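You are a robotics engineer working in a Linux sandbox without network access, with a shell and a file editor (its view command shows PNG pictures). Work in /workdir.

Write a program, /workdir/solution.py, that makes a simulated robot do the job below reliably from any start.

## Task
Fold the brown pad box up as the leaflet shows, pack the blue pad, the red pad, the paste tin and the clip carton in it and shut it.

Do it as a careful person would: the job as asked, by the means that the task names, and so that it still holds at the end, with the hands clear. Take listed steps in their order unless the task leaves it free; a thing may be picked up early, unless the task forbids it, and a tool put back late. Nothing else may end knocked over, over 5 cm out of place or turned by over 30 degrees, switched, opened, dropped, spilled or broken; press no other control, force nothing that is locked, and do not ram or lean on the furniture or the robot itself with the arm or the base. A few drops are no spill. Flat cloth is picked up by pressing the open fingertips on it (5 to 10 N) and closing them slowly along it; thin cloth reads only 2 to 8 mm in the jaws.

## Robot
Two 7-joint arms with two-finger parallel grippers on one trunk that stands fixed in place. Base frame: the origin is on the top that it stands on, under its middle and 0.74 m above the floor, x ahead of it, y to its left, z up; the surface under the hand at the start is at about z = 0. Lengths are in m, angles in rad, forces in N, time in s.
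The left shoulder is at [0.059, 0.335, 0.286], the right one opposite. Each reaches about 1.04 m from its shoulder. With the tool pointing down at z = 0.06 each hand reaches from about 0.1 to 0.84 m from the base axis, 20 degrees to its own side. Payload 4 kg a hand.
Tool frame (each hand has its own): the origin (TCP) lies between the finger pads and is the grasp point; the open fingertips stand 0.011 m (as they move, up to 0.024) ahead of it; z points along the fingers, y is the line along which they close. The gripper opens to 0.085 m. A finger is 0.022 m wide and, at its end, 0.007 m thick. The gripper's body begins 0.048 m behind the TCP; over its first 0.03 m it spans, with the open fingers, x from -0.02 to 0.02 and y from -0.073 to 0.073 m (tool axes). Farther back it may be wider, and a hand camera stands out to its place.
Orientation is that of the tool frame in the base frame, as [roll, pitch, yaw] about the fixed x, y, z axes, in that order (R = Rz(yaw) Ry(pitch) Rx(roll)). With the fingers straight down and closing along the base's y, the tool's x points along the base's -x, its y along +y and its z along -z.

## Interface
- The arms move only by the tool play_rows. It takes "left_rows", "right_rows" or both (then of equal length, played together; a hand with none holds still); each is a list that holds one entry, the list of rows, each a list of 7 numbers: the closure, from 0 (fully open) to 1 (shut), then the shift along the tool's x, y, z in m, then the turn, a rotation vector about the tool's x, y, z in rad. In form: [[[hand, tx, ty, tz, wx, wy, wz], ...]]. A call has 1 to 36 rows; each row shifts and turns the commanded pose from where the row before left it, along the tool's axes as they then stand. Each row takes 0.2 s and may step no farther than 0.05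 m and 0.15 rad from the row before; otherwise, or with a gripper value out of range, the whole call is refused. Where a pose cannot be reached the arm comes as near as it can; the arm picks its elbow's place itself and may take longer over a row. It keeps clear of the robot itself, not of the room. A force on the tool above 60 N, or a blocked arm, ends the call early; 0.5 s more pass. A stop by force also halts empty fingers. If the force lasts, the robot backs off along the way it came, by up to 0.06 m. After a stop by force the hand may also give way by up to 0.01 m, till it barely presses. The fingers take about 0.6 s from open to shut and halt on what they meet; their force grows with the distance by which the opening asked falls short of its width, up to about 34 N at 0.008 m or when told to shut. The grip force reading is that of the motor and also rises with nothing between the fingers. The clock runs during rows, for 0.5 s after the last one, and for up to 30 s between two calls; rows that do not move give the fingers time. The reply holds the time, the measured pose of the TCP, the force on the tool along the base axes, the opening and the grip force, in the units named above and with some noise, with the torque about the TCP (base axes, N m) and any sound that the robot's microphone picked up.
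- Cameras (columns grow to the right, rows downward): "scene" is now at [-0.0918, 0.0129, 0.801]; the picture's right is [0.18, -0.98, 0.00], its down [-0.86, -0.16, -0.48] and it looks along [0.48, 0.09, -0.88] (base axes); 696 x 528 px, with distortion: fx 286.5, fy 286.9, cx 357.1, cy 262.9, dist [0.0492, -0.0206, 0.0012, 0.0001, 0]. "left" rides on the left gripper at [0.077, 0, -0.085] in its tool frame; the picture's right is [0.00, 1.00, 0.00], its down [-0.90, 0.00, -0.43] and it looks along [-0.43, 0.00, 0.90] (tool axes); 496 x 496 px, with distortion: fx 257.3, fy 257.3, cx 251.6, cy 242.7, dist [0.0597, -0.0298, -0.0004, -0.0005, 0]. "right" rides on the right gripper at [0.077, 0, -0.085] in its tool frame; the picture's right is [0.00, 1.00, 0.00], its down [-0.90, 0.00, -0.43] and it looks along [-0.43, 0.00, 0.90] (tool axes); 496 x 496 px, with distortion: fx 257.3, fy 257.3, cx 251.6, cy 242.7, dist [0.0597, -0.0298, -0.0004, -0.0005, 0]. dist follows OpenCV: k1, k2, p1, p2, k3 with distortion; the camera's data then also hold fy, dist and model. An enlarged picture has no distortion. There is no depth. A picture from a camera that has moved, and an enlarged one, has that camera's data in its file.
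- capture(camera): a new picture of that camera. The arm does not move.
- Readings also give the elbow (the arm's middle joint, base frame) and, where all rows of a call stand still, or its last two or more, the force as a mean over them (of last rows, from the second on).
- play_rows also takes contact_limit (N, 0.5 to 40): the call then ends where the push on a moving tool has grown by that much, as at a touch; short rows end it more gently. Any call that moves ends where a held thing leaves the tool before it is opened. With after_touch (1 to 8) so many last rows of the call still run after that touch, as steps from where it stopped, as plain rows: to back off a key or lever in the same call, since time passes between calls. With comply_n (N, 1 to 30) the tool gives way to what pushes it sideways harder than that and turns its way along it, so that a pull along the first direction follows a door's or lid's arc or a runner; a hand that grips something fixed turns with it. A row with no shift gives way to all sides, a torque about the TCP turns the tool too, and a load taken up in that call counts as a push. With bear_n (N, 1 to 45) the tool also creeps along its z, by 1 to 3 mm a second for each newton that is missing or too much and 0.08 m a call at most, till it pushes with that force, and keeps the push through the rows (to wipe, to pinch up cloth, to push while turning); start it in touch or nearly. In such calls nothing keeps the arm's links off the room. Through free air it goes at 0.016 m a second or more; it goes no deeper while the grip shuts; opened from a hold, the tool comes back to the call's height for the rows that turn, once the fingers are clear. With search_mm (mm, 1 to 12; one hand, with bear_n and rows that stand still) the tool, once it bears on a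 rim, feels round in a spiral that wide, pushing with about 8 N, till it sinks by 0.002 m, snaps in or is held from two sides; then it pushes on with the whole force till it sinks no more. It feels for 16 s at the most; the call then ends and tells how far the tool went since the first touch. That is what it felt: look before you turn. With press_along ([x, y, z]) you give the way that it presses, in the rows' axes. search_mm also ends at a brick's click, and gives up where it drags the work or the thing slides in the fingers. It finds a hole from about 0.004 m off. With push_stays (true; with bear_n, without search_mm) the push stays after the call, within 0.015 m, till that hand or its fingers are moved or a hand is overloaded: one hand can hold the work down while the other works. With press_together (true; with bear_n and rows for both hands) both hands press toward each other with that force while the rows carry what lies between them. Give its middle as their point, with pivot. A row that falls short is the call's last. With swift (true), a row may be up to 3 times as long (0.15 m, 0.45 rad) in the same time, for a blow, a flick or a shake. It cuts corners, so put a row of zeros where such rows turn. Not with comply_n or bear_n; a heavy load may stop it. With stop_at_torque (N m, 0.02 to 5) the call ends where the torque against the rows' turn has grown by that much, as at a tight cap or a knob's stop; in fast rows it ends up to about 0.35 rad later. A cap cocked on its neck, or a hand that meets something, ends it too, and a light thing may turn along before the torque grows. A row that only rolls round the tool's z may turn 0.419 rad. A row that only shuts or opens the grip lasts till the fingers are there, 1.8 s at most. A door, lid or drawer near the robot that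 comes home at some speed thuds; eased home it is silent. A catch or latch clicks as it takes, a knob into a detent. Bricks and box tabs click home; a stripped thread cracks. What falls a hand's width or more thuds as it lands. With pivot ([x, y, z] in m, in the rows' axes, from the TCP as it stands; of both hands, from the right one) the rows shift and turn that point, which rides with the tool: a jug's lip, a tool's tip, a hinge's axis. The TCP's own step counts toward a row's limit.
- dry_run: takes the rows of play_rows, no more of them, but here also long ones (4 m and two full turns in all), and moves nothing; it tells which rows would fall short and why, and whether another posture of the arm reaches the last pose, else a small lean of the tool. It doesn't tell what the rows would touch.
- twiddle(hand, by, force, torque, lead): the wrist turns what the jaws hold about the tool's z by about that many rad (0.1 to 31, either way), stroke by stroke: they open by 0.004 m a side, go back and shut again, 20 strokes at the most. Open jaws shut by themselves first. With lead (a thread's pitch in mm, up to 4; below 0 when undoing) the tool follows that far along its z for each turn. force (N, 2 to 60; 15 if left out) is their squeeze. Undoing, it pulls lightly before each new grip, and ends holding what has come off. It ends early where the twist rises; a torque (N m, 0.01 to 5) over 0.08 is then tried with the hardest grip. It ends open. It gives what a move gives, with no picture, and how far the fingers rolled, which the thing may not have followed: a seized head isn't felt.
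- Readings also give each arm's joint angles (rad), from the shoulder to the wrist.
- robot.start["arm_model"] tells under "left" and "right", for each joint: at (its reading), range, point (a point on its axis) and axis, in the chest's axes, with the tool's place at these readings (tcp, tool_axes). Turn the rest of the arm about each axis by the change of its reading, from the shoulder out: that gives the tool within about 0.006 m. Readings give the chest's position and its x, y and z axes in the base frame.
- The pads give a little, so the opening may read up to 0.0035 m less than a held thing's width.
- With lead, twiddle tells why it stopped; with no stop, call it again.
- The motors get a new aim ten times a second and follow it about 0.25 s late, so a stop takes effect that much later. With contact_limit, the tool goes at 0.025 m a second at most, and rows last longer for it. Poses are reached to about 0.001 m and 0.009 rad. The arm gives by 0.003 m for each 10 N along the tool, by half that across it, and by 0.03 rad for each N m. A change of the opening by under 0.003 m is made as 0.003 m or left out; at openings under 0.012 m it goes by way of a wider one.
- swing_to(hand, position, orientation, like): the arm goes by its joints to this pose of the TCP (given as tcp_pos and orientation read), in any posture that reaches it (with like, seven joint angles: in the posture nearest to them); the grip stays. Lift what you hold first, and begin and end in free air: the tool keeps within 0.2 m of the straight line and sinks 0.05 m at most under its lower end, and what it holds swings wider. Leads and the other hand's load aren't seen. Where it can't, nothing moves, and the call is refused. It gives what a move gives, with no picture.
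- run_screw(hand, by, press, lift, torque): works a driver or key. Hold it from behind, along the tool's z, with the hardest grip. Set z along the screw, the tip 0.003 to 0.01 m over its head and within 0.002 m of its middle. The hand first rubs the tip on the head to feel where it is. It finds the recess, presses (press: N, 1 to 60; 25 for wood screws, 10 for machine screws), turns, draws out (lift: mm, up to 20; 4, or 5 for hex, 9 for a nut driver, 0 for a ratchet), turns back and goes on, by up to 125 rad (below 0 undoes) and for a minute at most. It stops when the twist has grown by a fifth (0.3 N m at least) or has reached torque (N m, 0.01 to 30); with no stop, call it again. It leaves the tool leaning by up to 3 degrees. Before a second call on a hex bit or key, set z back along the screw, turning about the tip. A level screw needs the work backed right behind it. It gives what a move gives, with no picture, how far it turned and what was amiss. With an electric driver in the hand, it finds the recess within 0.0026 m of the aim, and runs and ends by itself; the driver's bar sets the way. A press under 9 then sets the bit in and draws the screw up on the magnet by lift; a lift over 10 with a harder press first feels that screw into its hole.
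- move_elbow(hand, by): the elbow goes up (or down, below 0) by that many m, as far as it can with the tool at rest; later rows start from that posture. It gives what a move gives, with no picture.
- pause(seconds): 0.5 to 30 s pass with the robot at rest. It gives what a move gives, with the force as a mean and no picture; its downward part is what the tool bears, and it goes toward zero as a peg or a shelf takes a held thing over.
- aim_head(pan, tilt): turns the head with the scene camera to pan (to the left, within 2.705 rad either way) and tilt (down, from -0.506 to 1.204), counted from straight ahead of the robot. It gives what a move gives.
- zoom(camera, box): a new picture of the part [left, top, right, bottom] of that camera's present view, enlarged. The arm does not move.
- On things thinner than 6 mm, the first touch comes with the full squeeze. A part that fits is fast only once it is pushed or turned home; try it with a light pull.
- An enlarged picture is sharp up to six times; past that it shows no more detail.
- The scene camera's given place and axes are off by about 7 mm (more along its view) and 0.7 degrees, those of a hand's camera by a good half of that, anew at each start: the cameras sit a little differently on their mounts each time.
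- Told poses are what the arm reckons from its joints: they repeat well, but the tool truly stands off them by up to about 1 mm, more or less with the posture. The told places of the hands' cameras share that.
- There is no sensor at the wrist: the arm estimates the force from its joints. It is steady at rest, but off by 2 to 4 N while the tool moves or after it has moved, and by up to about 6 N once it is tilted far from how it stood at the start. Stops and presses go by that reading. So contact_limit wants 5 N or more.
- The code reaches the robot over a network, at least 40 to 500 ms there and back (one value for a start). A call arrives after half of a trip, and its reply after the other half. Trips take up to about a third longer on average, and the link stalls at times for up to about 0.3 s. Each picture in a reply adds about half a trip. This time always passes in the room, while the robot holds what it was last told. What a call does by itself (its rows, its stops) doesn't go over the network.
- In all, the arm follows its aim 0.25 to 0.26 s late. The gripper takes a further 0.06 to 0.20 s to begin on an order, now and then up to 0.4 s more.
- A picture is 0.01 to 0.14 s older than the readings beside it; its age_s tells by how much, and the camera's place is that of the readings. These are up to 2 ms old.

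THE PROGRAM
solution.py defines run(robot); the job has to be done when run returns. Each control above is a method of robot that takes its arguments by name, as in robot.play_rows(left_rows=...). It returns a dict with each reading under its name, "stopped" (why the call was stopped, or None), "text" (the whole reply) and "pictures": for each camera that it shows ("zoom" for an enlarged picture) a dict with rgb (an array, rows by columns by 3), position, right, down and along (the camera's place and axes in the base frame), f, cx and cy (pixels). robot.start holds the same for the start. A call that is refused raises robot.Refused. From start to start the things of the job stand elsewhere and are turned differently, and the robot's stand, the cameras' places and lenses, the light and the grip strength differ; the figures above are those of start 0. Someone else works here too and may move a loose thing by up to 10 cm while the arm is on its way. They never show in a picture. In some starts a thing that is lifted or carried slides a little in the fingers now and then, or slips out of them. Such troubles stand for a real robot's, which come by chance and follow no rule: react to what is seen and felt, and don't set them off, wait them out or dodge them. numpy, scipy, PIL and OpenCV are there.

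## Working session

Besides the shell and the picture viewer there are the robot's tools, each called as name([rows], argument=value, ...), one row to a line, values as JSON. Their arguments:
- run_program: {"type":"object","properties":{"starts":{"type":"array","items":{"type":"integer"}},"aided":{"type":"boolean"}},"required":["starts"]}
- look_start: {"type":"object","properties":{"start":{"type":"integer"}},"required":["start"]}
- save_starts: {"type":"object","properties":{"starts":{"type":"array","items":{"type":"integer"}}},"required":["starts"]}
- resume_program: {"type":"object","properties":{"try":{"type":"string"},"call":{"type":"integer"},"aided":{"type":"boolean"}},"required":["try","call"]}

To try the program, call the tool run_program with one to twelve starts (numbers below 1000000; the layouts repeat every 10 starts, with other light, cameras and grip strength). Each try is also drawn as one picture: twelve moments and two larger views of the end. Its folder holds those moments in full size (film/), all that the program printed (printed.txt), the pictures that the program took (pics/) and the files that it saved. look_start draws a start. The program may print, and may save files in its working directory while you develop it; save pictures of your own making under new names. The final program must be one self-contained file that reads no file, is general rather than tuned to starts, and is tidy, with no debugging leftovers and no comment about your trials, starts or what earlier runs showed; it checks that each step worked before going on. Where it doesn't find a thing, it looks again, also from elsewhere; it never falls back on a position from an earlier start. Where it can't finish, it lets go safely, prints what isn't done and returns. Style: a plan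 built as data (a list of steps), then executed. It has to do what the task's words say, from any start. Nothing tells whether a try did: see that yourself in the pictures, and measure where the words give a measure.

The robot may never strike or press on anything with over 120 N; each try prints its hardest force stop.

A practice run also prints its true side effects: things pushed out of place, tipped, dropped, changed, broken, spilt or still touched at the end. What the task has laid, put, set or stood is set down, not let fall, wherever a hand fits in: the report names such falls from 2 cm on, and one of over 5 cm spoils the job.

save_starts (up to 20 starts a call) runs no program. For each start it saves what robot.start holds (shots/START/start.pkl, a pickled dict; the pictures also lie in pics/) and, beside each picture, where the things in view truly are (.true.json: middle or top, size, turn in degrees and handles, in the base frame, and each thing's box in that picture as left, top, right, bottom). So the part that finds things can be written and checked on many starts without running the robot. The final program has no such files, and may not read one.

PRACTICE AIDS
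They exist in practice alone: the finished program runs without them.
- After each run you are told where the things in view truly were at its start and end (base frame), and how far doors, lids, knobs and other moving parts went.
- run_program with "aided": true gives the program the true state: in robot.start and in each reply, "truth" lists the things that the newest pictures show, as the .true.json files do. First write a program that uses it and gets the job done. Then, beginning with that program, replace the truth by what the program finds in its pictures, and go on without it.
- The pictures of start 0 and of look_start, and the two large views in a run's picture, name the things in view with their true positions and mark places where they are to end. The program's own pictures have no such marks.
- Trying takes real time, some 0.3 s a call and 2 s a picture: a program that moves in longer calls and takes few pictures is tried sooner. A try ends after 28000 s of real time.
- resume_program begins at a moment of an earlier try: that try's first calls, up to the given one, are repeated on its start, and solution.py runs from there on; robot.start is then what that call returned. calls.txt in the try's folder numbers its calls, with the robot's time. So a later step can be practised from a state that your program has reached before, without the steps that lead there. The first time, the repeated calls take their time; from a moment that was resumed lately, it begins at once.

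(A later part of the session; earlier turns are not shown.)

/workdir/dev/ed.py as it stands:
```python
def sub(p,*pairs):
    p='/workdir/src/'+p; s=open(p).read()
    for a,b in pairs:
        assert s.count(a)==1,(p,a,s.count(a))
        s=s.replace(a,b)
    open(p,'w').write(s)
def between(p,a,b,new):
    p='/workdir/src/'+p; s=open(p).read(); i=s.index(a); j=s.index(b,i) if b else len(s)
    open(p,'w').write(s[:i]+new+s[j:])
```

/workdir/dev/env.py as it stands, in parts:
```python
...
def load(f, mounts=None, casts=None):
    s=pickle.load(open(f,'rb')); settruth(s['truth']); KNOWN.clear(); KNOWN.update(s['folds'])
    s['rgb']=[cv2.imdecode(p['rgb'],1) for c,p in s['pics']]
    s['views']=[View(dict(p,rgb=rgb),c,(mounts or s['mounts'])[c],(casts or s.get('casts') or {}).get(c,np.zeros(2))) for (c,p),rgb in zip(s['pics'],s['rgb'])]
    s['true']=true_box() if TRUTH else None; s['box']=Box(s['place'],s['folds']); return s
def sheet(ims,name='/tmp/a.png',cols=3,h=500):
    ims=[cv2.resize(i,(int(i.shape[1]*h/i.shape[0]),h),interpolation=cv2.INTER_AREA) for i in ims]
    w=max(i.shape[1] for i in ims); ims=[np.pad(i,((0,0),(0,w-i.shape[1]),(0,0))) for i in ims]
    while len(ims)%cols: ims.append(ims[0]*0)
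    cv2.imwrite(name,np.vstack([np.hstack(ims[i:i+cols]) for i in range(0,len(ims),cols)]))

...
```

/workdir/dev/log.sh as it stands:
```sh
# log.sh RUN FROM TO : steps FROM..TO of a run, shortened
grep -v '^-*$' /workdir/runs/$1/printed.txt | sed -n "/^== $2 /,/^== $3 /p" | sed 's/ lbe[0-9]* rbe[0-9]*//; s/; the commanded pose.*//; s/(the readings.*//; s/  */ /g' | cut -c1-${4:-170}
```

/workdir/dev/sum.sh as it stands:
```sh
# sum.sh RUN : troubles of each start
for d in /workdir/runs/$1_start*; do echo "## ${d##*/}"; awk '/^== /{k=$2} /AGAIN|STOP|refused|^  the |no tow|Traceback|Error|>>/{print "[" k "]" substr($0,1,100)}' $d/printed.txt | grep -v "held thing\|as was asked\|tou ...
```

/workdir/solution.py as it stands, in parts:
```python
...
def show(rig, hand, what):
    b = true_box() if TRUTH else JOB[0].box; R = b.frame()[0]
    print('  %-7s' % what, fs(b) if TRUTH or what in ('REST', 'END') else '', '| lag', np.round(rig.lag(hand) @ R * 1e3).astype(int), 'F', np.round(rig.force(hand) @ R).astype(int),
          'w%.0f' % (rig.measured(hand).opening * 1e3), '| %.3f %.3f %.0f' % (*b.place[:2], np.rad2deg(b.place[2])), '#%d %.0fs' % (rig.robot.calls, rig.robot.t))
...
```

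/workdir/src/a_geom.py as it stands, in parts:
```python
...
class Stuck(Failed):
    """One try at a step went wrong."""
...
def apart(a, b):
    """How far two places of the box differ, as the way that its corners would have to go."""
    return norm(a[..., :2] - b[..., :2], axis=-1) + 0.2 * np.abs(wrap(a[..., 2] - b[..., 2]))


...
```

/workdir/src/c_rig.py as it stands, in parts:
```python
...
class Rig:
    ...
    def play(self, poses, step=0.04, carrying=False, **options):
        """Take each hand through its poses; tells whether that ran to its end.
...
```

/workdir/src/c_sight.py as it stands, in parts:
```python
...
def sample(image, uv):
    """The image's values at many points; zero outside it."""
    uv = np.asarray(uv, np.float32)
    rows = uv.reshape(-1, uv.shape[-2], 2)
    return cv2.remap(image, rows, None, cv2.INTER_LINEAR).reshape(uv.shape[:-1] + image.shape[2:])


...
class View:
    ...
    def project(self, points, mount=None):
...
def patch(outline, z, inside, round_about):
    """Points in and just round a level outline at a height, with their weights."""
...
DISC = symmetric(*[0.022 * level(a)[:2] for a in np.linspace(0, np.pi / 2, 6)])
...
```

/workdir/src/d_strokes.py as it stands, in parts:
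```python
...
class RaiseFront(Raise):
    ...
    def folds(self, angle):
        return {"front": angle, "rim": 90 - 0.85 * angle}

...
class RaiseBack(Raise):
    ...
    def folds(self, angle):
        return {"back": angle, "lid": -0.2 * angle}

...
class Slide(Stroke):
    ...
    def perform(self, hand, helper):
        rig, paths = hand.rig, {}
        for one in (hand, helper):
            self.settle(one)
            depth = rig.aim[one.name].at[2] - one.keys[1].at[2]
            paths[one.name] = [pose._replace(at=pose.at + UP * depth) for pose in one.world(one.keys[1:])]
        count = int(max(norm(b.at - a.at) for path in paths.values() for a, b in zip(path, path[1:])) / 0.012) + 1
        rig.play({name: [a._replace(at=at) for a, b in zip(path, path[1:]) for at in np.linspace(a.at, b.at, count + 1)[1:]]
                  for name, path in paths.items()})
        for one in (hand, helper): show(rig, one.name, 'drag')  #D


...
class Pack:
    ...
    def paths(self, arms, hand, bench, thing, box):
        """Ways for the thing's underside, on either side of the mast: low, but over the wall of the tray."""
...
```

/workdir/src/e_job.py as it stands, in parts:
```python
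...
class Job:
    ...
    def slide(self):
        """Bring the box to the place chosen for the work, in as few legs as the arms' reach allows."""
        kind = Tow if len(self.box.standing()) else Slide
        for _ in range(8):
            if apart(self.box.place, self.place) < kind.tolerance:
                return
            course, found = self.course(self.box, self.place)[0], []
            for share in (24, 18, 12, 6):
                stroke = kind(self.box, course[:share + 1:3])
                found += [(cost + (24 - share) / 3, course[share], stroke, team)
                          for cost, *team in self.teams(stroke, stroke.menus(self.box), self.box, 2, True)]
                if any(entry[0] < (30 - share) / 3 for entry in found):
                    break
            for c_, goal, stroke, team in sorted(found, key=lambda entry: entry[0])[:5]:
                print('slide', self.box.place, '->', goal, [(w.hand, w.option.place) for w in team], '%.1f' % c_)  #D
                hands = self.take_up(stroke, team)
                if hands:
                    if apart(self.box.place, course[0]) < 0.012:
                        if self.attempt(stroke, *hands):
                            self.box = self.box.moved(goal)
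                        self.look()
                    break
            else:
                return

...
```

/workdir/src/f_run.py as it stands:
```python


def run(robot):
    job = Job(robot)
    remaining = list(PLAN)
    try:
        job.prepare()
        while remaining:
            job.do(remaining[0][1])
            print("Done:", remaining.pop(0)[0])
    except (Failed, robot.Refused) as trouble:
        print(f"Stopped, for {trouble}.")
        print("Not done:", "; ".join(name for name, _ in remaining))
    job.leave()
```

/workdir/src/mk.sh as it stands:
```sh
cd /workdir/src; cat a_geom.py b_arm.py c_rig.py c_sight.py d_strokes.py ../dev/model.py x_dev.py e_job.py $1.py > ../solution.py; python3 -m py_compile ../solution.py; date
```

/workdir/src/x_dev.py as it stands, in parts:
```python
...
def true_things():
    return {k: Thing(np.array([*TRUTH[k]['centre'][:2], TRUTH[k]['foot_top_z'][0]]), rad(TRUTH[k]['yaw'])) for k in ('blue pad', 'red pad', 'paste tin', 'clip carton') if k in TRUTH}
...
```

```bash
cd /workdir/dev; python3 - <<'E'
from ed import *
sub('d_strokes.py',
('''        rig.play({name: [a._replace(at=at) for a, b in zip(path, path[1:]) for at in np.linspace(a.at, b.at, count + 1)[1:]]
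                  for name, path in paths.items()})
        for one in (hand, helper): show(rig, one.name, 'drag')  #D
''','''        ended = rig.play({name: [a._replace(at=at) for a, b in zip(path, path[1:]) for at in np.linspace(a.at, b.at, count + 1)[1:]]
                          for name, path in paths.items()}, contact_limit=22)
        for one in (hand, helper): show(rig, one.name, 'drag')  #D
        if not ended:
            raise Stuck("a fingertip caught on the bench")
'''))
sub('e_job.py',
('''            if apart(self.box.place, self.place) < kind.tolerance:
''','''            if apart(self.box.place, self.place) < kind.tolerance or self.box.folds["back"] > 60:
'''),
('''in as few legs as the arms' reach allows."""''','''in as few legs as the arms' reach allows.

        Once the lid is up, the sides cannot be pinched any more and the box stays where it is."""'''))
E
cd ..; cat > src/final.sh <<'E'
cd /workdir/src; cat a_geom.py b_arm.py c_rig.py c_sight.py d_strokes.py e_job.py f_run.py | grep -v '#D$' > ../solution.py; python3 -m py_compile ../solution.py; wc -l ../solution.py; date
E
sh src/mk.sh m1
```

```text
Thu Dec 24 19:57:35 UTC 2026
```

run_program(starts=[33,35,38,34,36,47], aided=true)

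```text
start 33: the program ran to its end; ended at 1508 s after 1000 calls; force stops 0; side effects: none; picture: runs/058_start33/film.png
truly, at the start (base frame, m): brown pad box middle [0.077, -0.127, 0.002], turned 51.0 degrees; blue pad middle [0.344, -0.049, 0.021], turned 51.0 degrees; brown pad box inside top [0.075, -0.126, 0.003], turned 51.0 degrees; red pad middle [0.286, 0.001, 0.021], turned 46.0 degrees; paste tin middle [0.226, 0.053, 0.023], turned 57.0 degrees; clip carton middle [0.169, 0.102, 0.023], turned 53.0 degrees; pad kit board middle [0.256, 0.027, 0.006], turned 49.0 degrees; brown pad box right front ear middle [0.233, -0.073, 0.002], turned to -0.0 degrees (shut 90.0, open 0.0); brown pad box inner wall middle [0.182, -0.212, 0.002], turned to -0.0 degrees (shut 90.0, open 0.0); brown pad box right side middle [0.165, -0.018, 0.002], turned to 0.0 degrees (shut 90.0, open 0.0); brown pad box wall top middle [0.163, -0.197, 0.002], turned to -0.0 degrees (shut 90.0, open 0.0); brown pad box front wall middle [0.144, -0.181, 0.002], turned to -0.0 degrees (shut 90.0, open 0.0); brown pad box right back ear middle [0.098, 0.035, 0.002], turned to 0.0 degrees (shut 90.0, open 0.0)
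truly, at the end (base frame, m): brown pad box middle [-0.175, -0.225, 0.002], turned 90.0 degrees; blue pad middle [-0.216, -0.284, 0.012], turned 90.0 degrees; brown pad box inside top [-0.177, -0.225, 0.003], turned 90.0 degrees; red pad middle [-0.205, -0.171, 0.012], turned 91.0 degrees; paste tin middle [0.226, 0.053, 0.023], turned 57.0 degrees; clip carton middle [0.169, 0.102, 0.023], turned 53.0 degrees; pad kit board middle [0.256, 0.027, 0.006], turned 49.0 degrees; beige shorts middle [-0.429, -0.531, 0.036], its own corners (two of the hem, then the upper outer ends) [[-0.403, -0.575, 0.001], [-0.323, -0.488, 0.001], [-0.392, -0.401, 0.004], [-0.513, -0.491, 0.002]], the middle of its top edge [-0.39, -0.464, 0.001], 17% lying open; brown pad box left side middle [-0.175, -0.344, 0.023], turned to 89.4 degrees (shut 90.0, open 0.0); brown pad box right front ear middle [-0.114, -0.133, 0.023], turned to 89.5 degrees (shut 90.0, open 0.0); brown pad box left lid wing middle [-0.33, -0.34, 0.055], turned to 90.9 degrees (shut 90.0, open 0.0); brown pad box left back ear middle [-0.239, -0.32, 0.023], turned to 81.9 degrees (shut 90.0, open 0.0); brown pad box right side middle [-0.175, -0.106, 0.023], turned to 89.2 degrees (shut 90.0, open 0.0); brown pad box wall top middle [-0.114, -0.225, 0.045], turned to 80.8 degrees (shut 90.0, open 0.0); brown pad box front wall middle [-0.111, -0.225, 0.023], turned to 89.4 degrees (shut 90.0, open 0.0); brown pad box inner wall middle [-0.118, -0.225, 0.025], turned to 98.1 degrees (shut 90.0, open 0.0)
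truly, parts that move: brown pad box right front ear turns from 90 (shut) to 0 (open) degrees: -0 at the start, -43 to 147.2 on the way, 89.5 at the end; brown pad box inner wall turns from 90 (shut) to 0 (open) degrees: -0 at the start, -6.8 to 109 on the way, 98.1 at the end; brown pad box right side turns from 90 (shut) to 0 (open) degrees: 0 at the start, 0 to 151.6 on the way, 89.2 at the end; brown pad box wall top turns from 90 (shut) to 0 (open) degrees: -0 at the start, -0.1 to 125.8 on the way, 80.8 at the end; brown pad box front wall turns from 90 (shut) to 0 (open) degrees: -0 at the start, -0.1 to 92.2 on the way, 89.4 at the end; brown pad box right back ear turns from 90 (shut) to 0 (open) degrees: 0 at the start, -47.6 to 163 on the way, 82.8 at the end; brown pad box left front ear turns from 90 (shut) to 0 (open) degrees: -0 at the start, -61.2 to 147.3 on the way, 89.5 at the end; brown pad box back wall turns from 90 (shut) to 0 (open) degrees: -0 at the start, -0.2 to 69.4 on the way, 22.4 at the end
HING past r0.03 ['0.76', '0.75', '0.15'] [-8. -2.  0.] -89 #992
   left 1.2 [0.024 0.055]
   THING past r0.02 [] #997
Traceback (most recent call last):
  File "solution.py", line 2557, in do
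    (self.fold if isinstance(step, Stroke) else self.pack)(step)
    ~~~~~~~~~~~~~~~~~~~~~~~~~~~~~~~~~~~~~~~~~~~~~~~~~~~~~~^^^^^^
  File "solution.py", line 2541, in pack
    raise Failed(f"the {pack.name} does not come to lie in the tray")
<run_path>.Failed: the paste tin does not come to lie in the tray
--------------------------------------------------------------------------------------------------------------------------------------------------------------------------------------------------------------------------------------------------------------------------------------------------------------------------------------------------------------------------------------------------------------------------------------------------------------------------------------------------------------------------------------------------------------------------------------------------------------------------------------------------------------------------------------------------------------------------------------------------------------------------------------------------------------------------------------------------------------------------------------------------------------------------------------------------------------------------------------------------------------------------------------------------------------------------------------------------------------------------------------------------------------------------------------------------------------------------------------------------------------------------------------------------------------------------------------------------------------------------------------------------------------------------------------------------------------------------------------------------------------------------------------------------------------------------------------------------------------------------------------------------------------------------------------------------------------------------------------------------------------------------------------------------------------------------------------------------------------------------------------------------------------------------------------------------------------------------------------------------------------------------------------------------------------------------------

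start 35: the program ran to its end; ended at 1680 s after 1041 calls; force stops 0; side effects: none; picture: runs/058_start35/film.png
truly, at the start (base frame, m): brown pad box middle [0.047, -0.164, 0.002], turned 45.0 degrees; blue pad middle [0.316, -0.062, 0.021], turned 41.0 degrees; brown pad box inside top [0.046, -0.163, 0.003], turned 45.0 degrees; red pad middle [0.268, -0.002, 0.021], turned 36.0 degrees; paste tin middle [0.218, 0.059, 0.023], turned 47.0 degrees; clip carton middle [0.171, 0.118, 0.023], turned 43.0 degrees; pad kit board middle [0.243, 0.028, 0.006], turned 39.0 degrees; brown pad box inner wall middle [0.143, -0.26, 0.002], turned to -0.0 degrees (shut 90.0, open 0.0)
truly, at the end (base frame, m): brown pad box middle [-0.177, -0.224, 0.002], turned 90.0 degrees; brown pad box inside top [-0.179, -0.224, 0.003], turned 90.0 degrees; beige shorts middle [-0.429, -0.531, 0.036], its own corners (two of the hem, then the upper outer ends) [[-0.403, -0.575, 0.001], [-0.323, -0.488, 0.001], [-0.392, -0.401, 0.004], [-0.513, -0.491, 0.002]], the middle of its top edge [-0.39, -0.464, 0.001], 17% lying open; pad kit board middle [0.243, 0.028, 0.006], turned 39.0 degrees; brown pad box left lid wing middle [-0.181, -0.339, 0.029], turned to 90.9 degrees (shut 90.0, open 0.0); brown pad box left side middle [-0.177, -0.344, 0.023], turned to 89.1 degrees (shut 90.0, open 0.0); brown pad box right front ear middle [-0.116, -0.132, 0.023], turned to 89.5 degrees (shut 90.0, open 0.0); brown pad box wall top middle [-0.116, -0.224, 0.045], turned to 82.1 degrees (shut 90.0, open 0.0); brown pad box lid middle [-0.184, -0.224, 0.044], turned to 93.0 degrees (shut 90.0, open 0.0); brown pad box front wall middle [-0.113, -0.224, 0.023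], turned to 89.4 degrees (shut 90.0, open 0.0); brown pad box right side middle [-0.177, -0.105, 0.023], turned to 89.1 degrees (shut 90.0, open 0.0); brown pad box right lid wing middle [-0.182, -0.111, 0.029], turned to 93.5 degrees (shut 90.0, open 0.0); brown pad box inner wall middle [-0.12, -0.224, 0.024], turned to 97.1 degrees (shut 90.0, open 0.0); brown pad box lid flap middle [-0.124, -0.224, 0.027], turned to 86.1 degrees (shut 90.0, open 0.0); brown pad box back wall middle [-0.242, -0.225, 0.023], turned to 87.0 degrees (shut 90.0, open 0.0)
truly, parts that move: brown pad box inner wall turns from 90 (shut) to 0 (open) degrees: -0 at the start, -5.4 to 109.1 on the way, 97.1 at the end; brown pad box right front ear turns from 90 (shut) to 0 (open) degrees: -0 at the start, -42.4 to 143.1 on the way, 89.5 at the end; brown pad box wall top turns from 90 (shut) to 0 (open) degrees: -0 at the start, -0.2 to 124.4 on the way, 82.1 at the end; brown pad box front wall turns from 90 (shut) to 0 (open) degrees: -0 at the start, -0.1 to 93.5 on the way, 89.4 at the end; brown pad box right side turns from 90 (shut) to 0 (open) degrees: 0 at the start, 0 to 151.4 on the way, 89.1 at the end; brown pad box right back ear turns from 90 (shut) to 0 (open) degrees: 0 at the start, -47.1 to 162.2 on the way, 89.4 at the end; brown pad box right lid wing turns from 90 (shut) to 0 (open) degrees: 0 at the start, 0 to 172 on the way, 93.5 at the end; brown pad box back wall turns from 90 (shut) to 0 (open) degrees: -0 at the start, -0.2 to 90.6 on the way, 87 at the end
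86 | lag [1 1 2] F [ 2 -1  9] w0 | -0.177 -0.224 -0 #1026 1649s
  work1698 B87 L93 T86 | lag [0 1 0] F [-1  0  1] w0 | -0.177 -0.224 -0 #1027 1650s
   SEE 0.77 err [-2.1 -1.5  0.2] moved 0.005 | [91, 91, 87, 102, 93] 422 | [93, 88, 70, 94, 65] 424 | [91, 90, 87, 91, 65] 407 #1032
  REST    B87 L93 T86 | lag [1 0 0] F [0 0 0] w0 | -0.177 -0.224 -0 #1032 1652s
  END     F89 R82 I97 B87 L93 T86 lS89 rS89 lfe90 rfe90 lbe89 rbe89 lW94 rW91 | lag [0 0 0] F [ 2 -1  0] w0 | -0.177 -0.224 0 #1041 1679s
-----------------------------------------------------------------------------------------------------------------------------------------------------------------------------------------------------------------------------------------------------------------------------------------------------------------------------------------------------------------------------------------------------------------------------------------------------------------------------------------------------------------------------------------------------------------------------------------------------------------------------------------------------------------------------------------------------------------------------------------------------------------------------------------------------------------------------------------------------------------------------------------------------------------------------------------------------------------------------------------------------------------------------------------------------------------------------------------------------------------------------------------------------------------------------------------------------------------------------------------------------------------------------------------------------------------------------------------------------------------------------------------------------------------------------------------------------------------------------------------------------------------------------------------------------------------------------------------------------------------------------------------------------------------------------------------------------------------------------------------------------------------------------------------------------------------------------------------------------------------------------------------------------------------------------------------------------------------------------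---------------------------------------------------------------------------------------------------

start 38: the program ran to its end; ended at 2080 s after 1158 calls; force stops 1, the hardest at 60 N; side effects: none; picture: runs/058_start38/film.png
truly, at the start (base frame, m): brown pad box middle [0.072, -0.135, 0.002], turned 48.0 degrees; blue pad middle [0.359, -0.025, 0.021], turned 52.0 degrees; brown pad box inside top [0.071, -0.134, 0.003], turned 48.0 degrees; red pad middle [0.3, 0.024, 0.021], turned 47.0 degrees; paste tin middle [0.239, 0.075, 0.023], turned 58.0 degrees; clip carton middle [0.181, 0.123, 0.023], turned 54.0 degrees; pad kit board middle [0.27, 0.05, 0.006], turned 50.0 degrees; brown pad box inner wall middle [0.172, -0.226, 0.002], turned to -0.0 degrees (shut 90.0, open 0.0); brown pad box wall top middle [0.154, -0.209, 0.002], turned to -0.0 degrees (shut 90.0, open 0.0); brown pad box right front ear middle [0.232, -0.09, 0.002], turned to -0.0 degrees (shut 90.0, open 0.0); brown pad box front wall middle [0.136, -0.193, 0.002], turned to -0.0 degrees (shut 90.0, open 0.0); brown pad box right side middle [0.167, -0.031, 0.002], turned to 0.0 degrees (shut 90.0, open 0.0); brown pad box right back ear middle [0.104, 0.026, 0.002], turned to 0.0 degrees (shut 90.0, open 0.0)
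truly, at the end (base frame, m): brown pad box middle [-0.257, -0.252, 0.002], turned -60.0 degrees; brown pad box inside top [-0.255, -0.251, 0.003], turned -60.0 degrees; beige shorts middle [-0.429, -0.531, 0.036], its own corners (two of the hem, then the upper outer ends) [[-0.403, -0.575, 0.001], [-0.323, -0.488, 0.001], [-0.392, -0.401, 0.004], [-0.513, -0.491, 0.002]], the middle of its top edge [-0.39, -0.464, 0.001], 17% lying open; brown pad box right lid wing middle [-0.197, -0.348, 0.029], turned to 96.9 degrees (shut 90.0, open 0.0); brown pad box right side middle [-0.198, -0.356, 0.023], turned to 89.2 degrees (shut 90.0, open 0.0); brown pad box wall top middle [-0.31, -0.282, 0.045], turned to 81.5 degrees (shut 90.0, open 0.0); pad kit board middle [0.27, 0.05, 0.006], turned 50.0 degrees; brown pad box lid flap middle [-0.303, -0.278, 0.028], turned to 86.8 degrees (shut 90.0, open 0.0); brown pad box front wall middle [-0.313, -0.284, 0.023], turned to 89.4 degrees (shut 90.0, open 0.0); brown pad box inner wall middle [-0.307, -0.28, 0.025], turned to 97.5 degrees (shut 90.0, open 0.0); brown pad box lid middle [-0.251, -0.248, 0.045], turned to 92.6 degrees (shut 90.0, open 0.0); brown pad box back wall middle [-0.2, -0.22, 0.023], turned to 87.0 degrees (shut 90.0, open 0.0); brown pad box left front ear middle [-0.356, -0.202, 0.023], turned to 89.5 degrees (shut 90.0, open 0.0)
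truly, parts that move: brown pad box inner wall turns from 90 (shut) to 0 (open) degrees: -0 at the start, -5.6 to 107.8 on the way, 97.5 at the end; brown pad box wall top turns from 90 (shut) to 0 (open) degrees: -0 at the start, -0 to 127 on the way, 81.5 at the end; brown pad box right front ear turns from 90 (shut) to 0 (open) degrees: -0 at the start, -44.3 to 147.5 on the way, 89.5 at the end; brown pad box front wall turns from 90 (shut) to 0 (open) degrees: -0 at the start, -0 to 93.2 on the way, 89.4 at the end; brown pad box right side turns from 90 (shut) to 0 (open) degrees: 0 at the start, 0 to 151.4 on the way, 89.2 at the end; brown pad box right back ear turns from 90 (shut) to 0 (open) degrees: 0 at the start, -44.2 to 161.3 on the way, 89.3 at the end; brown pad box back wall turns from 90 (shut) to 0 (open) degrees: -0 at the start, -0.2 to 90.6 on the way, 87 at the end; brown pad box right lid wing turns from 90 (shut) to 0 (open) degrees: 0 at the start, 0 to 172 on the way, 96.9 at the end
like by 0.22 [-2.388  0.044  0.346  1.806  1.778 -0.494 -0.541] [-2.596  0.05   0.13   1.802  1.776 -0.488 -0.533]
   SEE 0.76 err [-2.   0.4  1. ] moved 0.001 | [90, 92, 50, 100, 89] 409 | [88, 93, 108, 96, 89] 408 #1155
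  REST    B87 L93 T87 | lag [0 0 1] F [-1 -1 -1] w0 | -0.257 -0.252 -151 #1155 2067s
   SEE 0.76 err [-2.   0.1  1. ] moved 0.001 #1158
  END     F89 R82 I98 B87 L93 T87 lS89 rS89 lfe90 rfe90 lbe89 rbe89 lW97 rW96 | lag [0 0 1] F [-1 -1 -1] w0 | -0.257 -0.252 -151 #1158 2067s
--------------------------------------------------------------------------------------------------------------------------------------------------------------------------------------------------------------------------------------------------------------------------------------------------------------------------------------------------------------------------------------------------------------------------------------------------------------------------------------------------------------------------------------------------------------------------------------------------------------------------------------------------------------------------------------------------------------------------------------------------------------------------------------------------------------------------------------------------------------------------------------------------------------------------------------------------------------------------------------------------------------------------------------------------------------------------------------------------------------------------------------------------------------------------------------------------------------------------------------------------------------------------------------------------------------------------------------------------------------------------------------------------------------------------------------------------------------------------------------------------------------------------------------------------------------------------------------------------------------------------------------------------------------------------------------------------------------------------------------------------------------------------------------------------------------------------------------------------------------------------------------------------------------------------------------------------------------------------------------------------------------------------------------------------------------------------------

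start 34: the program ran to its end; ended at 1196 s after 778 calls; force stops 0; side effects: none; picture: runs/058_start34/film.png
truly, at the start (base frame, m): brown pad box middle [0.264, -0.018, 0.002], turned 92.0 degrees; blue pad middle [0.43, 0.238, 0.021], turned 89.0 degrees; brown pad box inside top [0.262, -0.018, 0.003], turned 92.0 degrees; red pad middle [0.353, 0.242, 0.021], turned 84.0 degrees; paste tin middle [0.274, 0.246, 0.023], turned 95.0 degrees; clip carton middle [0.199, 0.249, 0.023], turned 91.0 degrees; brown pad box wall top middle [0.374, -0.015, 0.002], turned to -0.0 degrees (shut 90.0, open 0.0); brown pad box inner wall middle [0.399, -0.014, 0.002], turned to -0.0 degrees (shut 90.0, open 0.0); brown pad box front wall middle [0.35, -0.015, 0.002], turned to -0.0 degrees (shut 90.0, open 0.0); brown pad box right front ear middle [0.347, 0.125, 0.002], turned to -0.0 degrees (shut 90.0, open 0.0); brown pad box left front ear middle [0.356, -0.156, 0.002], turned to -0.0 degrees (shut 90.0, open 0.0); brown pad box right side middle [0.259, 0.122, 0.002], turned to 0.0 degrees (shut 90.0, open 0.0); brown pad box left side middle [0.268, -0.159, 0.002], turned to 0.0 degrees (shut 90.0, open 0.0); brown pad box back wall middle [0.178, -0.021, 0.002], turned to -0.0 degrees (shut 90.0, open 0.0); brown pad box right back ear middle [0.174, 0.119, 0.002], turned to 0.0 degrees (shut 90.0, open 0.0); pad kit board middle [0.314, 0.244, 0.006], turned 87.0 degrees
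truly, at the end (base frame, m): brown pad box middle [0.398, -0.226, 0.002], turned 45.0 degrees; blue pad middle [0.337, -0.238, 0.012], turned 45.0 degrees; brown pad box inside top [0.397, -0.225, 0.003], turned 45.0 degrees; red pad middle [0.406, -0.167, 0.012], turned 40.0 degrees; paste tin middle [0.453, -0.206, 0.014], turned 96.0 degrees; clip carton middle [0.391, -0.265, 0.014], turned 45.0 degrees; brown pad box left lid wing middle [0.263, -0.252, 0.097], turned to 96.1 degrees (shut 90.0, open 0.0); brown pad box lid flap middle [0.325, -0.154, 0.169], turned to -17.8 degrees (shut 90.0, open 0.0); brown pad box left side middle [0.314, -0.312, 0.023], turned to 88.9 degrees (shut 90.0, open 0.0); brown pad box left back ear middle [0.287, -0.25, 0.023], turned to 85.8 degrees (shut 90.0, open 0.0); brown pad box lid middle [0.331, -0.16, 0.094], turned to 37.2 degrees (shut 90.0, open 0.0); brown pad box wall top middle [0.442, -0.269, 0.045], turned to 80.8 degrees (shut 90.0, open 0.0); beige shorts middle [0.222, -0.629, 0.036], its own corners (two of the hem, then the upper outer ends) [[0.272, -0.641, 0.001], [0.266, -0.524, 0.001], [0.156, -0.511, 0.004], [0.134, -0.66, 0.002]], the middle of its top edge [0.202, -0.553, 0.001], 17% lying open; brown pad box inner wall middle [0.439, -0.267, 0.025], turned to 98.1 degrees (shut 90.0, open 0.0); brown pad box back wall middle [0.342, -0.172, 0.018], turned to 50.3 degrees (shut 90.0, open 0.0); brown pad box front wall middle [0.444, -0.272, 0.023], turned to 89.4 degrees (shut 90.0, open 0.0)
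truly, parts that move: brown pad box wall top turns from 90 (shut) to 0 (open) degrees: -0 at the start, -0.1 to 117.2 on the way, 80.8 at the end; brown pad box inner wall turns from 90 (shut) to 0 (open) degrees: -0 at the start, -3.7 to 108.8 on the way, 98.1 at the end; brown pad box front wall turns from 90 (shut) to 0 (open) degrees: -0 at the start, -0.1 to 92.5 on the way, 89.4 at the end; brown pad box right front ear turns from 90 (shut) to 0 (open) degrees: -0 at the start, -33.7 to 155.9 on the way, 89.5 at the end; brown pad box left front ear turns from 90 (shut) to 0 (open) degrees: -0 at the start, -60.8 to 144.6 on the way, 89.5 at the end; brown pad box right side turns from 90 (shut) to 0 (open) degrees: 0 at the start, 0 to 148.5 on the way, 88.6 at the end; brown pad box left side turns from 90 (shut) to 0 (open) degrees: 0 at the start, 0 to 157.1 on the way, 88.9 at the end; brown pad box back wall turns from 90 (shut) to 0 (open) degrees: -0 at the start, -0.2 to 90.6 on the way, 50.3 at the end
 0.48 err [-7.7 -1.5  0.2] moved 0.014 #723
   SEE 0.47 err [-7.8 -1.7  0.1] moved 0.014 #726
   SEE 0.54 err [-5.6 -4.2  3.1] moved 0.001 #737
   SEE 0.54 err [  -9.8   -3.5 -179.7] moved 0.012 #758
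   SEE 0.47 err [-421.4  238.1  131.9] moved 0.007 #778
Traceback (most recent call last):
  File "solution.py", line 2435, in take_up
    self.look()
    ~~~~~~~~~^^
  File "solution.py", line 2196, in look
    raise Failed("the box is not to be seen")
<run_path>.Failed: the box is not to be seen
--------------------------------------------------------------------------------------------------------------------------------------------------------------------------------------------------------------------------------------------------------------------------------------------------------------------------------------------------------------------------------------------------------------------------------------------------------------------------------------------------------------------------------------------------------------------------------------------------------------------------------------------------------------------------------------------------------------------------------------------------------------------------------------------------------------------------------------------------------------------------------------------------------------------------------------------------------------------------------------------------------------------------------------------------------------------------------------------------------------------------------------------------------------------------------------------------------------------------------------------------------------------------------------------------------------------------------------------------------------------------------------------------------------------------------------------------------------------------------------------------------------------------------------------------------------------------------------------------------------------------------------------------------------------------------------------------------------------------------------------------------------------------------------------------------------------------------------------------------------------------------------------------------------------------------------------------------------------------------------------------------------------------------------------------------------------------------

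start 36: the program ran to its end; ended at 1024 s after 625 calls; force stops 0; side effects: none; picture: runs/058_start36/film.png
truly, at the start (base frame, m): brown pad box middle [0.272, -0.043, 0.002], turned 106.0 degrees; blue pad middle [0.43, 0.229, 0.021], turned 88.0 degrees; brown pad box inside top [0.271, -0.043, 0.003], turned 106.0 degrees; red pad middle [0.353, 0.234, 0.021], turned 83.0 degrees; paste tin middle [0.274, 0.239, 0.023], turned 94.0 degrees; clip carton middle [0.199, 0.243, 0.023], turned 90.0 degrees; brown pad box wall top middle [0.379, -0.012, 0.002], turned to -0.0 degrees (shut 90.0, open 0.0); brown pad box inner wall middle [0.402, -0.005, 0.002], turned to -0.0 degrees (shut 90.0, open 0.0); brown pad box front wall middle [0.355, -0.019, 0.002], turned to -0.0 degrees (shut 90.0, open 0.0); brown pad box right front ear middle [0.317, 0.117, 0.002], turned to -0.0 degrees (shut 90.0, open 0.0); pad kit board middle [0.314, 0.236, 0.006], turned 86.0 degrees; brown pad box right side middle [0.233, 0.092, 0.002], turned to 0.0 degrees (shut 90.0, open 0.0); brown pad box left front ear middle [0.396, -0.153, 0.002], turned to -0.0 degrees (shut 90.0, open 0.0); brown pad box left side middle [0.311, -0.178, 0.002], turned to 0.0 degrees (shut 90.0, open 0.0); brown pad box back wall middle [0.19, -0.067, 0.002], turned to -0.0 degrees (shut 90.0, open 0.0); brown pad box right back ear middle [0.151, 0.068, 0.002], turned to 0.0 degrees (shut 90.0, open 0.0)
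truly, at the end (base frame, m): brown pad box middle [0.397, -0.208, 0.002], turned 47.0 degrees; brown pad box inside top [0.396, -0.207, 0.003], turned 47.0 degrees; brown pad box left front ear middle [0.378, -0.317, 0.023], turned to 89.5 degrees (shut 90.0, open 0.0); brown pad box wall top middle [0.442, -0.25, 0.045], turned to 81.2 degrees (shut 90.0, open 0.0); pad kit board middle [0.314, 0.236, 0.006], turned 86.0 degrees; brown pad box left lid wing middle [0.317, -0.288, 0.031], turned to 95.8 degrees (shut 90.0, open 0.0); brown pad box left side middle [0.315, -0.295, 0.023], turned to 89.5 degrees (shut 90.0, open 0.0); brown pad box lid flap middle [0.436, -0.245, 0.032], turned to 88.0 degrees (shut 90.0, open 0.0); brown pad box front wall middle [0.444, -0.253, 0.023], turned to 89.4 degrees (shut 90.0, open 0.0); brown pad box inner wall middle [0.439, -0.248, 0.025], turned to 97.7 degrees (shut 90.0, open 0.0); brown pad box lid middle [0.392, -0.203, 0.047], turned to 91.0 degrees (shut 90.0, open 0.0); brown pad box right back ear middle [0.418, -0.097, 0.023], turned to 89.3 degrees (shut 90.0, open 0.0); brown pad box left back ear middle [0.288, -0.235, 0.023], turned to 89.3 degrees (shut 90.0, open 0.0); beige shorts middle [0.222, -0.629, 0.036], its own corners (two of the hem, then the upper outer ends) [[0.272, -0.641, 0.001], [0.266, -0.524, 0.001], [0.156, -0.511, 0.004], [0.134, -0.66, 0.002]], the middle of its top edge [0.202, -0.553, 0.001], 17% lying open; brown pad box right lid wing middle [0.472, -0.124, 0.031], turned to 96.3 degrees (shut 90.0, open 0.0); brown pad box right side middle [0.479, -0.122, 0.023], turned to 89.2 degrees (shut 90.0, open 0.0)
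truly, parts that move: brown pad box wall top turns from 90 (shut) to 0 (open) degrees: -0 at the start, -0.1 to 125.8 on the way, 81.2 at the end; brown pad box inner wall turns from 90 (shut) to 0 (open) degrees: -0 at the start, -6.1 to 109.1 on the way, 97.7 at the end; brown pad box front wall turns from 90 (shut) to 0 (open) degrees: -0 at the start, -0.1 to 92.5 on the way, 89.4 at the end; brown pad box right front ear turns from 90 (shut) to 0 (open) degrees: -0 at the start, -69.9 to 154.8 on the way, 89.5 at the end; brown pad box right side turns from 90 (shut) to 0 (open) degrees: 0 at the start, 0 to 158.5 on the way, 89.2 at the end; brown pad box left front ear turns from 90 (shut) to 0 (open) degrees: -0 at the start, -59.7 to 146.2 on the way, 89.5 at the end; brown pad box left side turns from 90 (shut) to 0 (open) degrees: 0 at the start, 0 to 156.9 on the way, 89.5 at the end; brown pad box back wall turns from 90 (shut) to 0 (open) degrees: -0 at the start, -0.2 to 90.6 on the way, 86.9 at the end
T88 | lag [3 0 4] F [ 2 -1  6] w0 | 0.397 -0.208 -43 #612 994s
  work1698 B87 L91 T88 | lag [0 0 0] F [ 1 -1  2] w0 | 0.397 -0.208 -43 #613 996s
   SEE 0.73 err [ 0.3  0.7 -0.3] moved 0.001 | [87, 93, 87, 101, 97] 315 | [88, 92, 59, 33, 93] 321 | [87, 93, 61, 85, 81] 343 #618
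  REST    B87 L91 T88 | lag [-1  0  0] F [1 0 2] w0 | 0.397 -0.208 -43 #618 998s
  END     F89 R81 I98 B87 L91 T88 lS89 rS90 lfe90 rfe90 lbe89 rbe89 lW96 rW96 | lag [ 0  0 -1] F [-1 -2  1] w0 | 0.397 -0.208 -43 #625 1023s
--------------------------------------------------------------------------------------------------------------------------------------------------------------------------------------------------------------------------------------------------------------------------------------------------------------------------------------------------------------------------------------------------------------------------------------------------------------------------------------------------------------------------------------------------------------------------------------------------------------------------------------------------------------------------------------------------------------------------------------------------------------------------------------------------------------------------------------------------------------------------------------------------------------------------------------------------------------------------------------------------------------------------------------------------------------------------------------------------------------------------------------------------------------------------------------------------------------------------------------------------------------------------------------------------------------------------------------------------------------------------------------------------------------------------------------------------------------------------------------------------------------------------------------------------------------------------------------------------------------------------------------------------------------------------------------------------------------------------------------------------------------------------------------------------------------------------------------------------------------------------------------------------------------------------------------------------------------------------------------------------------------------------------------------------------------------------------

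start 47: the program ran to its end; ended at 1756 s after 1074 calls; force stops 0; side effects: none; picture: runs/058_start47/film.png
truly, at the start (base frame, m): brown pad box middle [0.021, -0.182, 0.002], turned 43.0 degrees; blue pad middle [0.354, -0.043, 0.021], turned 50.0 degrees; brown pad box inside top [0.02, -0.181, 0.003], turned 43.0 degrees; red pad middle [0.297, 0.009, 0.021], turned 45.0 degrees; paste tin middle [0.238, 0.062, 0.023], turned 56.0 degrees; clip carton middle [0.183, 0.113, 0.023], turned 52.0 degrees; pad kit board middle [0.268, 0.035, 0.006], turned 48.0 degrees; brown pad box right front ear middle [0.184, -0.151, 0.002], turned to -0.0 degrees (shut 90.0, open 0.0); brown pad box right side middle [0.125, -0.087, 0.002], turned to 0.0 degrees (shut 90.0, open 0.0); brown pad box right back ear middle [0.067, -0.024, 0.002], turned to 0.0 degrees (shut 90.0, open 0.0)
truly, at the end (base frame, m): brown pad box middle [-0.127, -0.223, 0.002], turned 87.0 degrees; brown pad box inside top [-0.128, -0.223, 0.003], turned 87.0 degrees; pad kit board middle [0.268, 0.035, 0.006], turned 48.0 degrees; beige shorts middle [-0.429, -0.531, 0.036], its own corners (two of the hem, then the upper outer ends) [[-0.403, -0.575, 0.001], [-0.323, -0.488, 0.001], [-0.392, -0.401, 0.004], [-0.513, -0.491, 0.002]], the middle of its top edge [-0.39, -0.464, 0.001], 17% lying open; brown pad box left lid wing middle [-0.136, -0.336, 0.028], turned to 95.2 degrees (shut 90.0, open 0.0); brown pad box left back ear middle [-0.192, -0.315, 0.023], turned to 89.3 degrees (shut 90.0, open 0.0); brown pad box left side middle [-0.132, -0.342, 0.023], turned to 89.3 degrees (shut 90.0, open 0.0); brown pad box right front ear middle [-0.061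, -0.134, 0.023], turned to 89.5 degrees (shut 90.0, open 0.0); brown pad box lid middle [-0.134, -0.223, 0.043], turned to 93.9 degrees (shut 90.0, open 0.0); brown pad box back wall middle [-0.192, -0.22, 0.023], turned to 87.1 degrees (shut 90.0, open 0.0); brown pad box wall top middle [-0.066, -0.226, 0.045], turned to 82.0 degrees (shut 90.0, open 0.0)
truly, parts that move: brown pad box right front ear turns from 90 (shut) to 0 (open) degrees: -0 at the start, -42.2 to 146.7 on the way, 89.5 at the end; brown pad box right side turns from 90 (shut) to 0 (open) degrees: 0 at the start, 0 to 151.1 on the way, 89.3 at the end; brown pad box right back ear turns from 90 (shut) to 0 (open) degrees: 0 at the start, -44.7 to 162.5 on the way, 89.3 at the end; brown pad box back wall turns from 90 (shut) to 0 (open) degrees: -0 at the start, -0.2 to 90.6 on the way, 87.1 at the end; brown pad box lid turns from 90 (shut) to 0 (open) degrees: -0 at the start, -0.3 to 93.9 on the way, 93.9 at the end; brown pad box left back ear turns from 90 (shut) to 0 (open) degrees: 0 at the start, -65.9 to 161.3 on the way, 89.3 at the end; brown pad box left side turns from 90 (shut) to 0 (open) degrees: 0 at the start, -0.1 to 157.8 on the way, 89.3 at the end; brown pad box front wall turns from 90 (shut) to 0 (open) degrees: -0 at the start, -0.1 to 93.1 on the way, 89.4 at the end
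1057 1710s
   SEE 0.79 err [-1.1 -0.3  0.5] moved 0.034 | [91, 92, 69, 83, 49] 414 | [90, 92, 87, 83, 49] 401 | [90, 92, 58, 83, 57] 396 | [90, 92, 58, 83, 61] 399 #1062
   SEE 0.80 err [-1.  -0.1 -0.1] moved 0.001 | [92, 87, 66, 91, 102] 384 | [90, 90, 62, 91, 107] 358 #1071
  REST    B87 L94 T86 | lag [0 0 0] F [-1  2  0] w0 | -0.127 -0.223 -3 #1071 1746s
  END     F89 R82 I97 B87 L94 T86 lS89 rS89 lfe90 rfe90 lbe89 rbe89 lW95 rW95 | lag [ 0 -1  0] F [0 1 1] w0 | -0.127 -0.223 -3 #1074 1746s
-----------------------------------------------------------------------------------------------------------------------------------------------------------------------------------------------------------------------------------------------------------------------------------------------------------------------------------------------------------------------------------------------------------------------------------------------------------------------------------------------------------------------------------------------------------------------------------------------------------------------------------------------------------------------------------------------------------------------------------------------------------------------------------------------------------------------------------------------------------------------------------------------------------------------------------------------------------------------------------------------------------------------------------------------------------------------------------------------------------------------------------------------------------------------------------------------------------------------------------------------------------------------------------------------------------------------------------------------------------------------------------------------------------------------------------------------------------------------------------------------------------------------------------------------------------------------------------------------------------------------------------------------------------------------------------------------------------------------------------------------------------------------------------------------------------------------------------------------------------------------------------------------------------------------------------------------------------------------------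---------------------------------------------------------------------------------------------------
```

```bash
cd /workdir; sh dev/sum.sh 058; sh dev/log.sh 058_start33 15 16 130 | head -14;  sh dev/log.sh 058_start34 17 18 150 | grep -v "THING\|packed" | head -32
```

```text
## 058_start33
6 [] >> left hand out of reach, approached as far as the arm can: row (row: the arm would meet th
2 [] refused swing_to 
1 [3] refused swing_to 
1 [15]Traceback (most recent call last):
## 058_start34
6 [0] refused swing_to 
1 [17] AGAIN
1 [17]Traceback (most recent call last):
## 058_start35
10 [] >> left hand out of reach, approached as far as the arm can: row (row: the arm would meet th
2 [] refused swing_to 
1 [12] refused swing_to 
## 058_start36
6 [1] refused swing_to 
## 058_start38
1 [] no tow 7 [-0.2 -0.275 -1.833] [ 0.275 0.025 -0.785]
1 [] no tow 7 [-0.175 -0.175 0.785] [ 0.275 0.025 -0.785]
1 [] no tow 10 [-0.225 -0.25 -2.094] [ 0.3 0. -0.785]
1 [] no tow 10 [-0.25 -0.275 -2.356] [ 0.275 0.025 -0.785]
1 [] no tow 7 [-0.2 -0.275 -1.833] [ 0.3 0. -0.785]
1 [] no tow 10 [-0.225 -0.3 -2.094] [ 0.275 0.025 -0.785]
1 [] no tow 7 [-0.25 -0.25 -2.618] [ 0.3 0. -0.785]
1 [] no tow 7 [-0.25 -0.25 2.094] [ 0.275 0.025 -0.785]
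1 [] no tow 11 [-0.15 -0.175 1.047] [ 0.3 0. -0.785]
1 [] no tow 8 [-0.275 -0.225 -2.88 ] [ 0.275 0.025 -0.785]
1 [] no tow 10 [-0.2 -0.225 1.833] [ 0.275 0.025 -0.785]
1 [] no tow 7 [-0.175 -0.175 0.785] [ 0.3 0. -0.785]
1 [] no tow 10 [-0.275 -0.275 -2.356] [ 0.3 0. -0.785]
1 [] no tow 7 [-0.225 -0.25 -2.094] [ 0.275 0.025 -0.785]
## 058_start47
3 [] >> left hand out of reach, approached as far as the arm can: row (row: the arm would meet th
4 [] refused swing_to 
1 [] >> right hand out of reach, approached as far as the arm can: row (row: the arm would meet t
1 [] >> left hand out of reach, approached as far as the arm can: row (row: the arm would meet th
2 [17] AGAIN
== 15 pack the paste tin #842
 THING past r0.15 ['0.12', '0.07', '0.07'] [-4. 16. -5.] -57 #845
 THING past r0.20 ['0.89', '0.17', '0.12'] [-5. -0. -5.] 39 #850
 THING past r0.03 ['0.90', '0.90', '0.17'] [-8. -1. 0.] -61 #851
 left 0.4 [0.024 0.055]
 THING past r0.02 [] #856
 THING past r0.15 ['0.88', '0.06'] [-5. -1. -5.] -68 #862
 THING past r0.03 ['0.90', '0.90'] [-8. -1. 0.] -57 #863
 left 0.7 [0.024 0.055]
 THING past r0.02 [] #868
 THING past r0.15 ['0.88', '0.13', '0.11'] [-3. 0. -5.] -70 #874
 THING past r0.03 ['0.89', '0.89', '0.14'] [-8. -1. 0.] 51 #875
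 left 0.7 [0.024 0.055]
 THING past r0.02 ['0.11'] [-3. 0. 0.] -57 #883
== 17 shut the lid #611
slide [ 0.408 -0.252 -0.762] -> [ 0.375 -0.2 -0.785] [('right', (-0.03, 0.119, 0.03))] 0.1
 perf1807 B19 T45 | lag [ 0 0 -1] F [-2 -2 1] w31 | 0.408 -0.252 -44 #634 962s
 perf1809 B19 T45 | lag [0 0 0] F [ 1 -3 -1] w3 | 0.376 -0.202 -44 #636 965s
 costs ['1.1', '1.2', '1.2']
 left z[ 0.17 0. -0.98] x[-1. 0. -0.2] 0 c0.4 right z[-0.5 0. -0.87] x[-0. -1. 0.] 0 c0.7
 sett1673 B19 T45 | lag [1 0 0] F [ 2 -1 0] w0 | 0.376 -0.202 -44 #650 982s
 work1677 B91 L28 T-6 | lag [0 0 1] F [-3 -1 3] w0 | 0.376 -0.202 -44 #653 987s
 work1679 B91 L28 T-6 | lag [0 0 0] F [-1 0 0] w0 | 0.376 -0.202 -44 #654 988s
 work1680 B91 L59 T-6 | lag [1 0 2] F [ 0 -2 4] w0 | 0.376 -0.202 -44 #655 991s
 work1686 B90 L61 T-6 | lag [0 0 0] F [-1 0 0] w0 | 0.376 -0.202 -44 #659 997s
 work1688 B69 L35 T-6 | lag [ 0 -1 8] F [-8 0 17] w0 | 0.377 -0.202 -44 #660 999s
 work1690 B91 L34 T-6 | lag [-2 -1 12] F [-12 0 24] w0 | 0.377 -0.203 -44 #661 1000s
 work1692 B91 L34 T-6 | lag [0 0 0] F [ 1 -1 0] w0 | 0.377 -0.203 -44 #662 1002s
 work1692 B91 L34 T-6 | lag [0 0 0] F [ 0 -2 1] w0 | 0.378 -0.204 -44 #663 1003s
 work1692 B91 L34 T-6 | lag [1 0 0] F [0 0 1] w0 | 0.378 -0.204 -44 #664 1004s
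 work1692 B91 L34 T-6 | lag [ 0 -1 0] F [-1 0 0] w0 | 0.378 -0.205 -44 #665 1005s
 work1692 B91 L34 T-6 | lag [0 0 0] F [-1 -1 0] w0 | 0.379 -0.205 -44 #666 1006s
 work1692 B91 L34 T-6 | lag [1 0 0] F [-1 -1 1] w0 | 0.379 -0.205 -44 #667 1007s
 work1694 B91 L45 T-55 | lag [ 0 -2 18] F [-14 1 28] w0 | 0.398 -0.227 -44 #669 1009s
 work1697 B90 L68 T-63 | lag [ 4 -2 13] F [-4 -3 18] w0 | 0.398 -0.227 -44 #671 1012s
 work1698 B85 L72 T-55 | lag [ 0 -2 2] F [-4 -2 4] w0 | 0.398 -0.226 -44 #672 1014s
 SEE 0.71 err [ 1.4 -0.2 -0.2] moved 0.033 | [76, 47, -1, 104, 109] 258 #677
 REST B77 L50 T-18 | lag [0 0 0] F [0 1 0] w0 | 0.398 -0.226 -44 #677 1016s
 AGAIN
 costs ['1.4', '1.5', '1.5']
 left z[ 0.17 0. -0.98] x[-1. 0. -0.2] 0 c0.5 right z[-0.5 0. -0.87] x[-0. -1. 0.] 0 c0.9
 SEE 0.52 err [ 1.2 -0.2 -0.5] moved 0.003 #685
 SEE 0.51 err [ 1.2 0.3 -0.6] moved 0.003 #688
 SEE 0.58 err [-5.3 -2.4 2.7] moved 0.016 #694
 costs ['1.4', '1.5', '1.5']
 left z[ 0.17 0. -0.98] x[-1. 0. -0.2] 0 c0.5 right z[-0.5 0. -0.87] x[-0. -1. 0.] 0 c0.9
```

```bash
cd /workdir; cat > /tmp/x2.py <<'E'
import sys; sys.path.insert(0,'/workdir/dev')
from env import *
ims=[]
for f in sorted(glob.glob('/workdir/runs/05[68]*/snap_*thing.pkl')):
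    s=pickle.load(open(f,'rb'))
    if s['judged'][0]!='paste tin' or s['judged'][2]!=0.02 or f.split('/')[3] in locals().setdefault('seen',[]): continue
    seen.append(f.split('/')[3]); s=load(f); v=s['views'][-1]; t=true_things()['paste tin']
    P=patch(DISC,0.022,1,0)[:,:3]*[.8,.8,1]+t.at; T=sample(v.tint,v.project(P)); L=sample(v.light,v.project(P))
    print(f.split('/')[3],v.camera,'cast',v.cast,'tint',np.median(T,0),'rgb',np.exp(np.median(L,0)).round(),'orange %.2f'%sample(v.colours['orange'],v.project(P)).mean())
    if 'start33' in f or 'start35' in f: ims.append(s['rgb'][-1][:,:,::-1])
sheet(ims,cols=2,h=400)
E
python3 /tmp/x2.py
```

```text
056_start20 right cast [0.009 0.031] tint [0.458 0.426] rgb [168. 104.  65.] orange 1.00
056_start21 right cast [0.015 0.033] tint [0.464 0.433] rgb [203. 125.  77.] orange 1.00
056_start22 right cast [0.013 0.052] tint [0.462 0.499] rgb [225. 138.  79.] orange 1.00
056_start25 left cast [0.045 0.023] tint [0.333 0.386] rgb [232. 155. 101.] orange 0.74
056_start27 left cast [-0.011 -0.018] tint [0.304 0.296] rgb [240. 175. 131.] orange 0.88
056_start29 right cast [-0.007 -0.023] tint [0.414 0.372] rgb [192. 127.  88.] orange 1.00
058_start33 left cast [ 0.002 -0.009] tint [0.164 0.351] rgb [260. 220. 153.] orange 0.00
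058_start34 right cast [0.017 0.016] tint [0.401 0.35 ] rgb [190. 124.  85.] orange 1.00
058_start35 left cast [-0.014 -0.014] tint [0.404 0.416] rgb [244. 164. 108.] orange 1.00
058_start36 right cast [ 0.01  -0.017] tint [0.334 0.34 ] rgb [259. 179. 129.] orange 0.95
058_start38 right cast [0.037 0.02 ] tint [0.419 0.428] rgb [256. 161. 103.] orange 1.00
058_start47 left cast [-0.024 -0.008] tint [0.351 0.373] rgb [260. 183. 123.] orange 0.93
```

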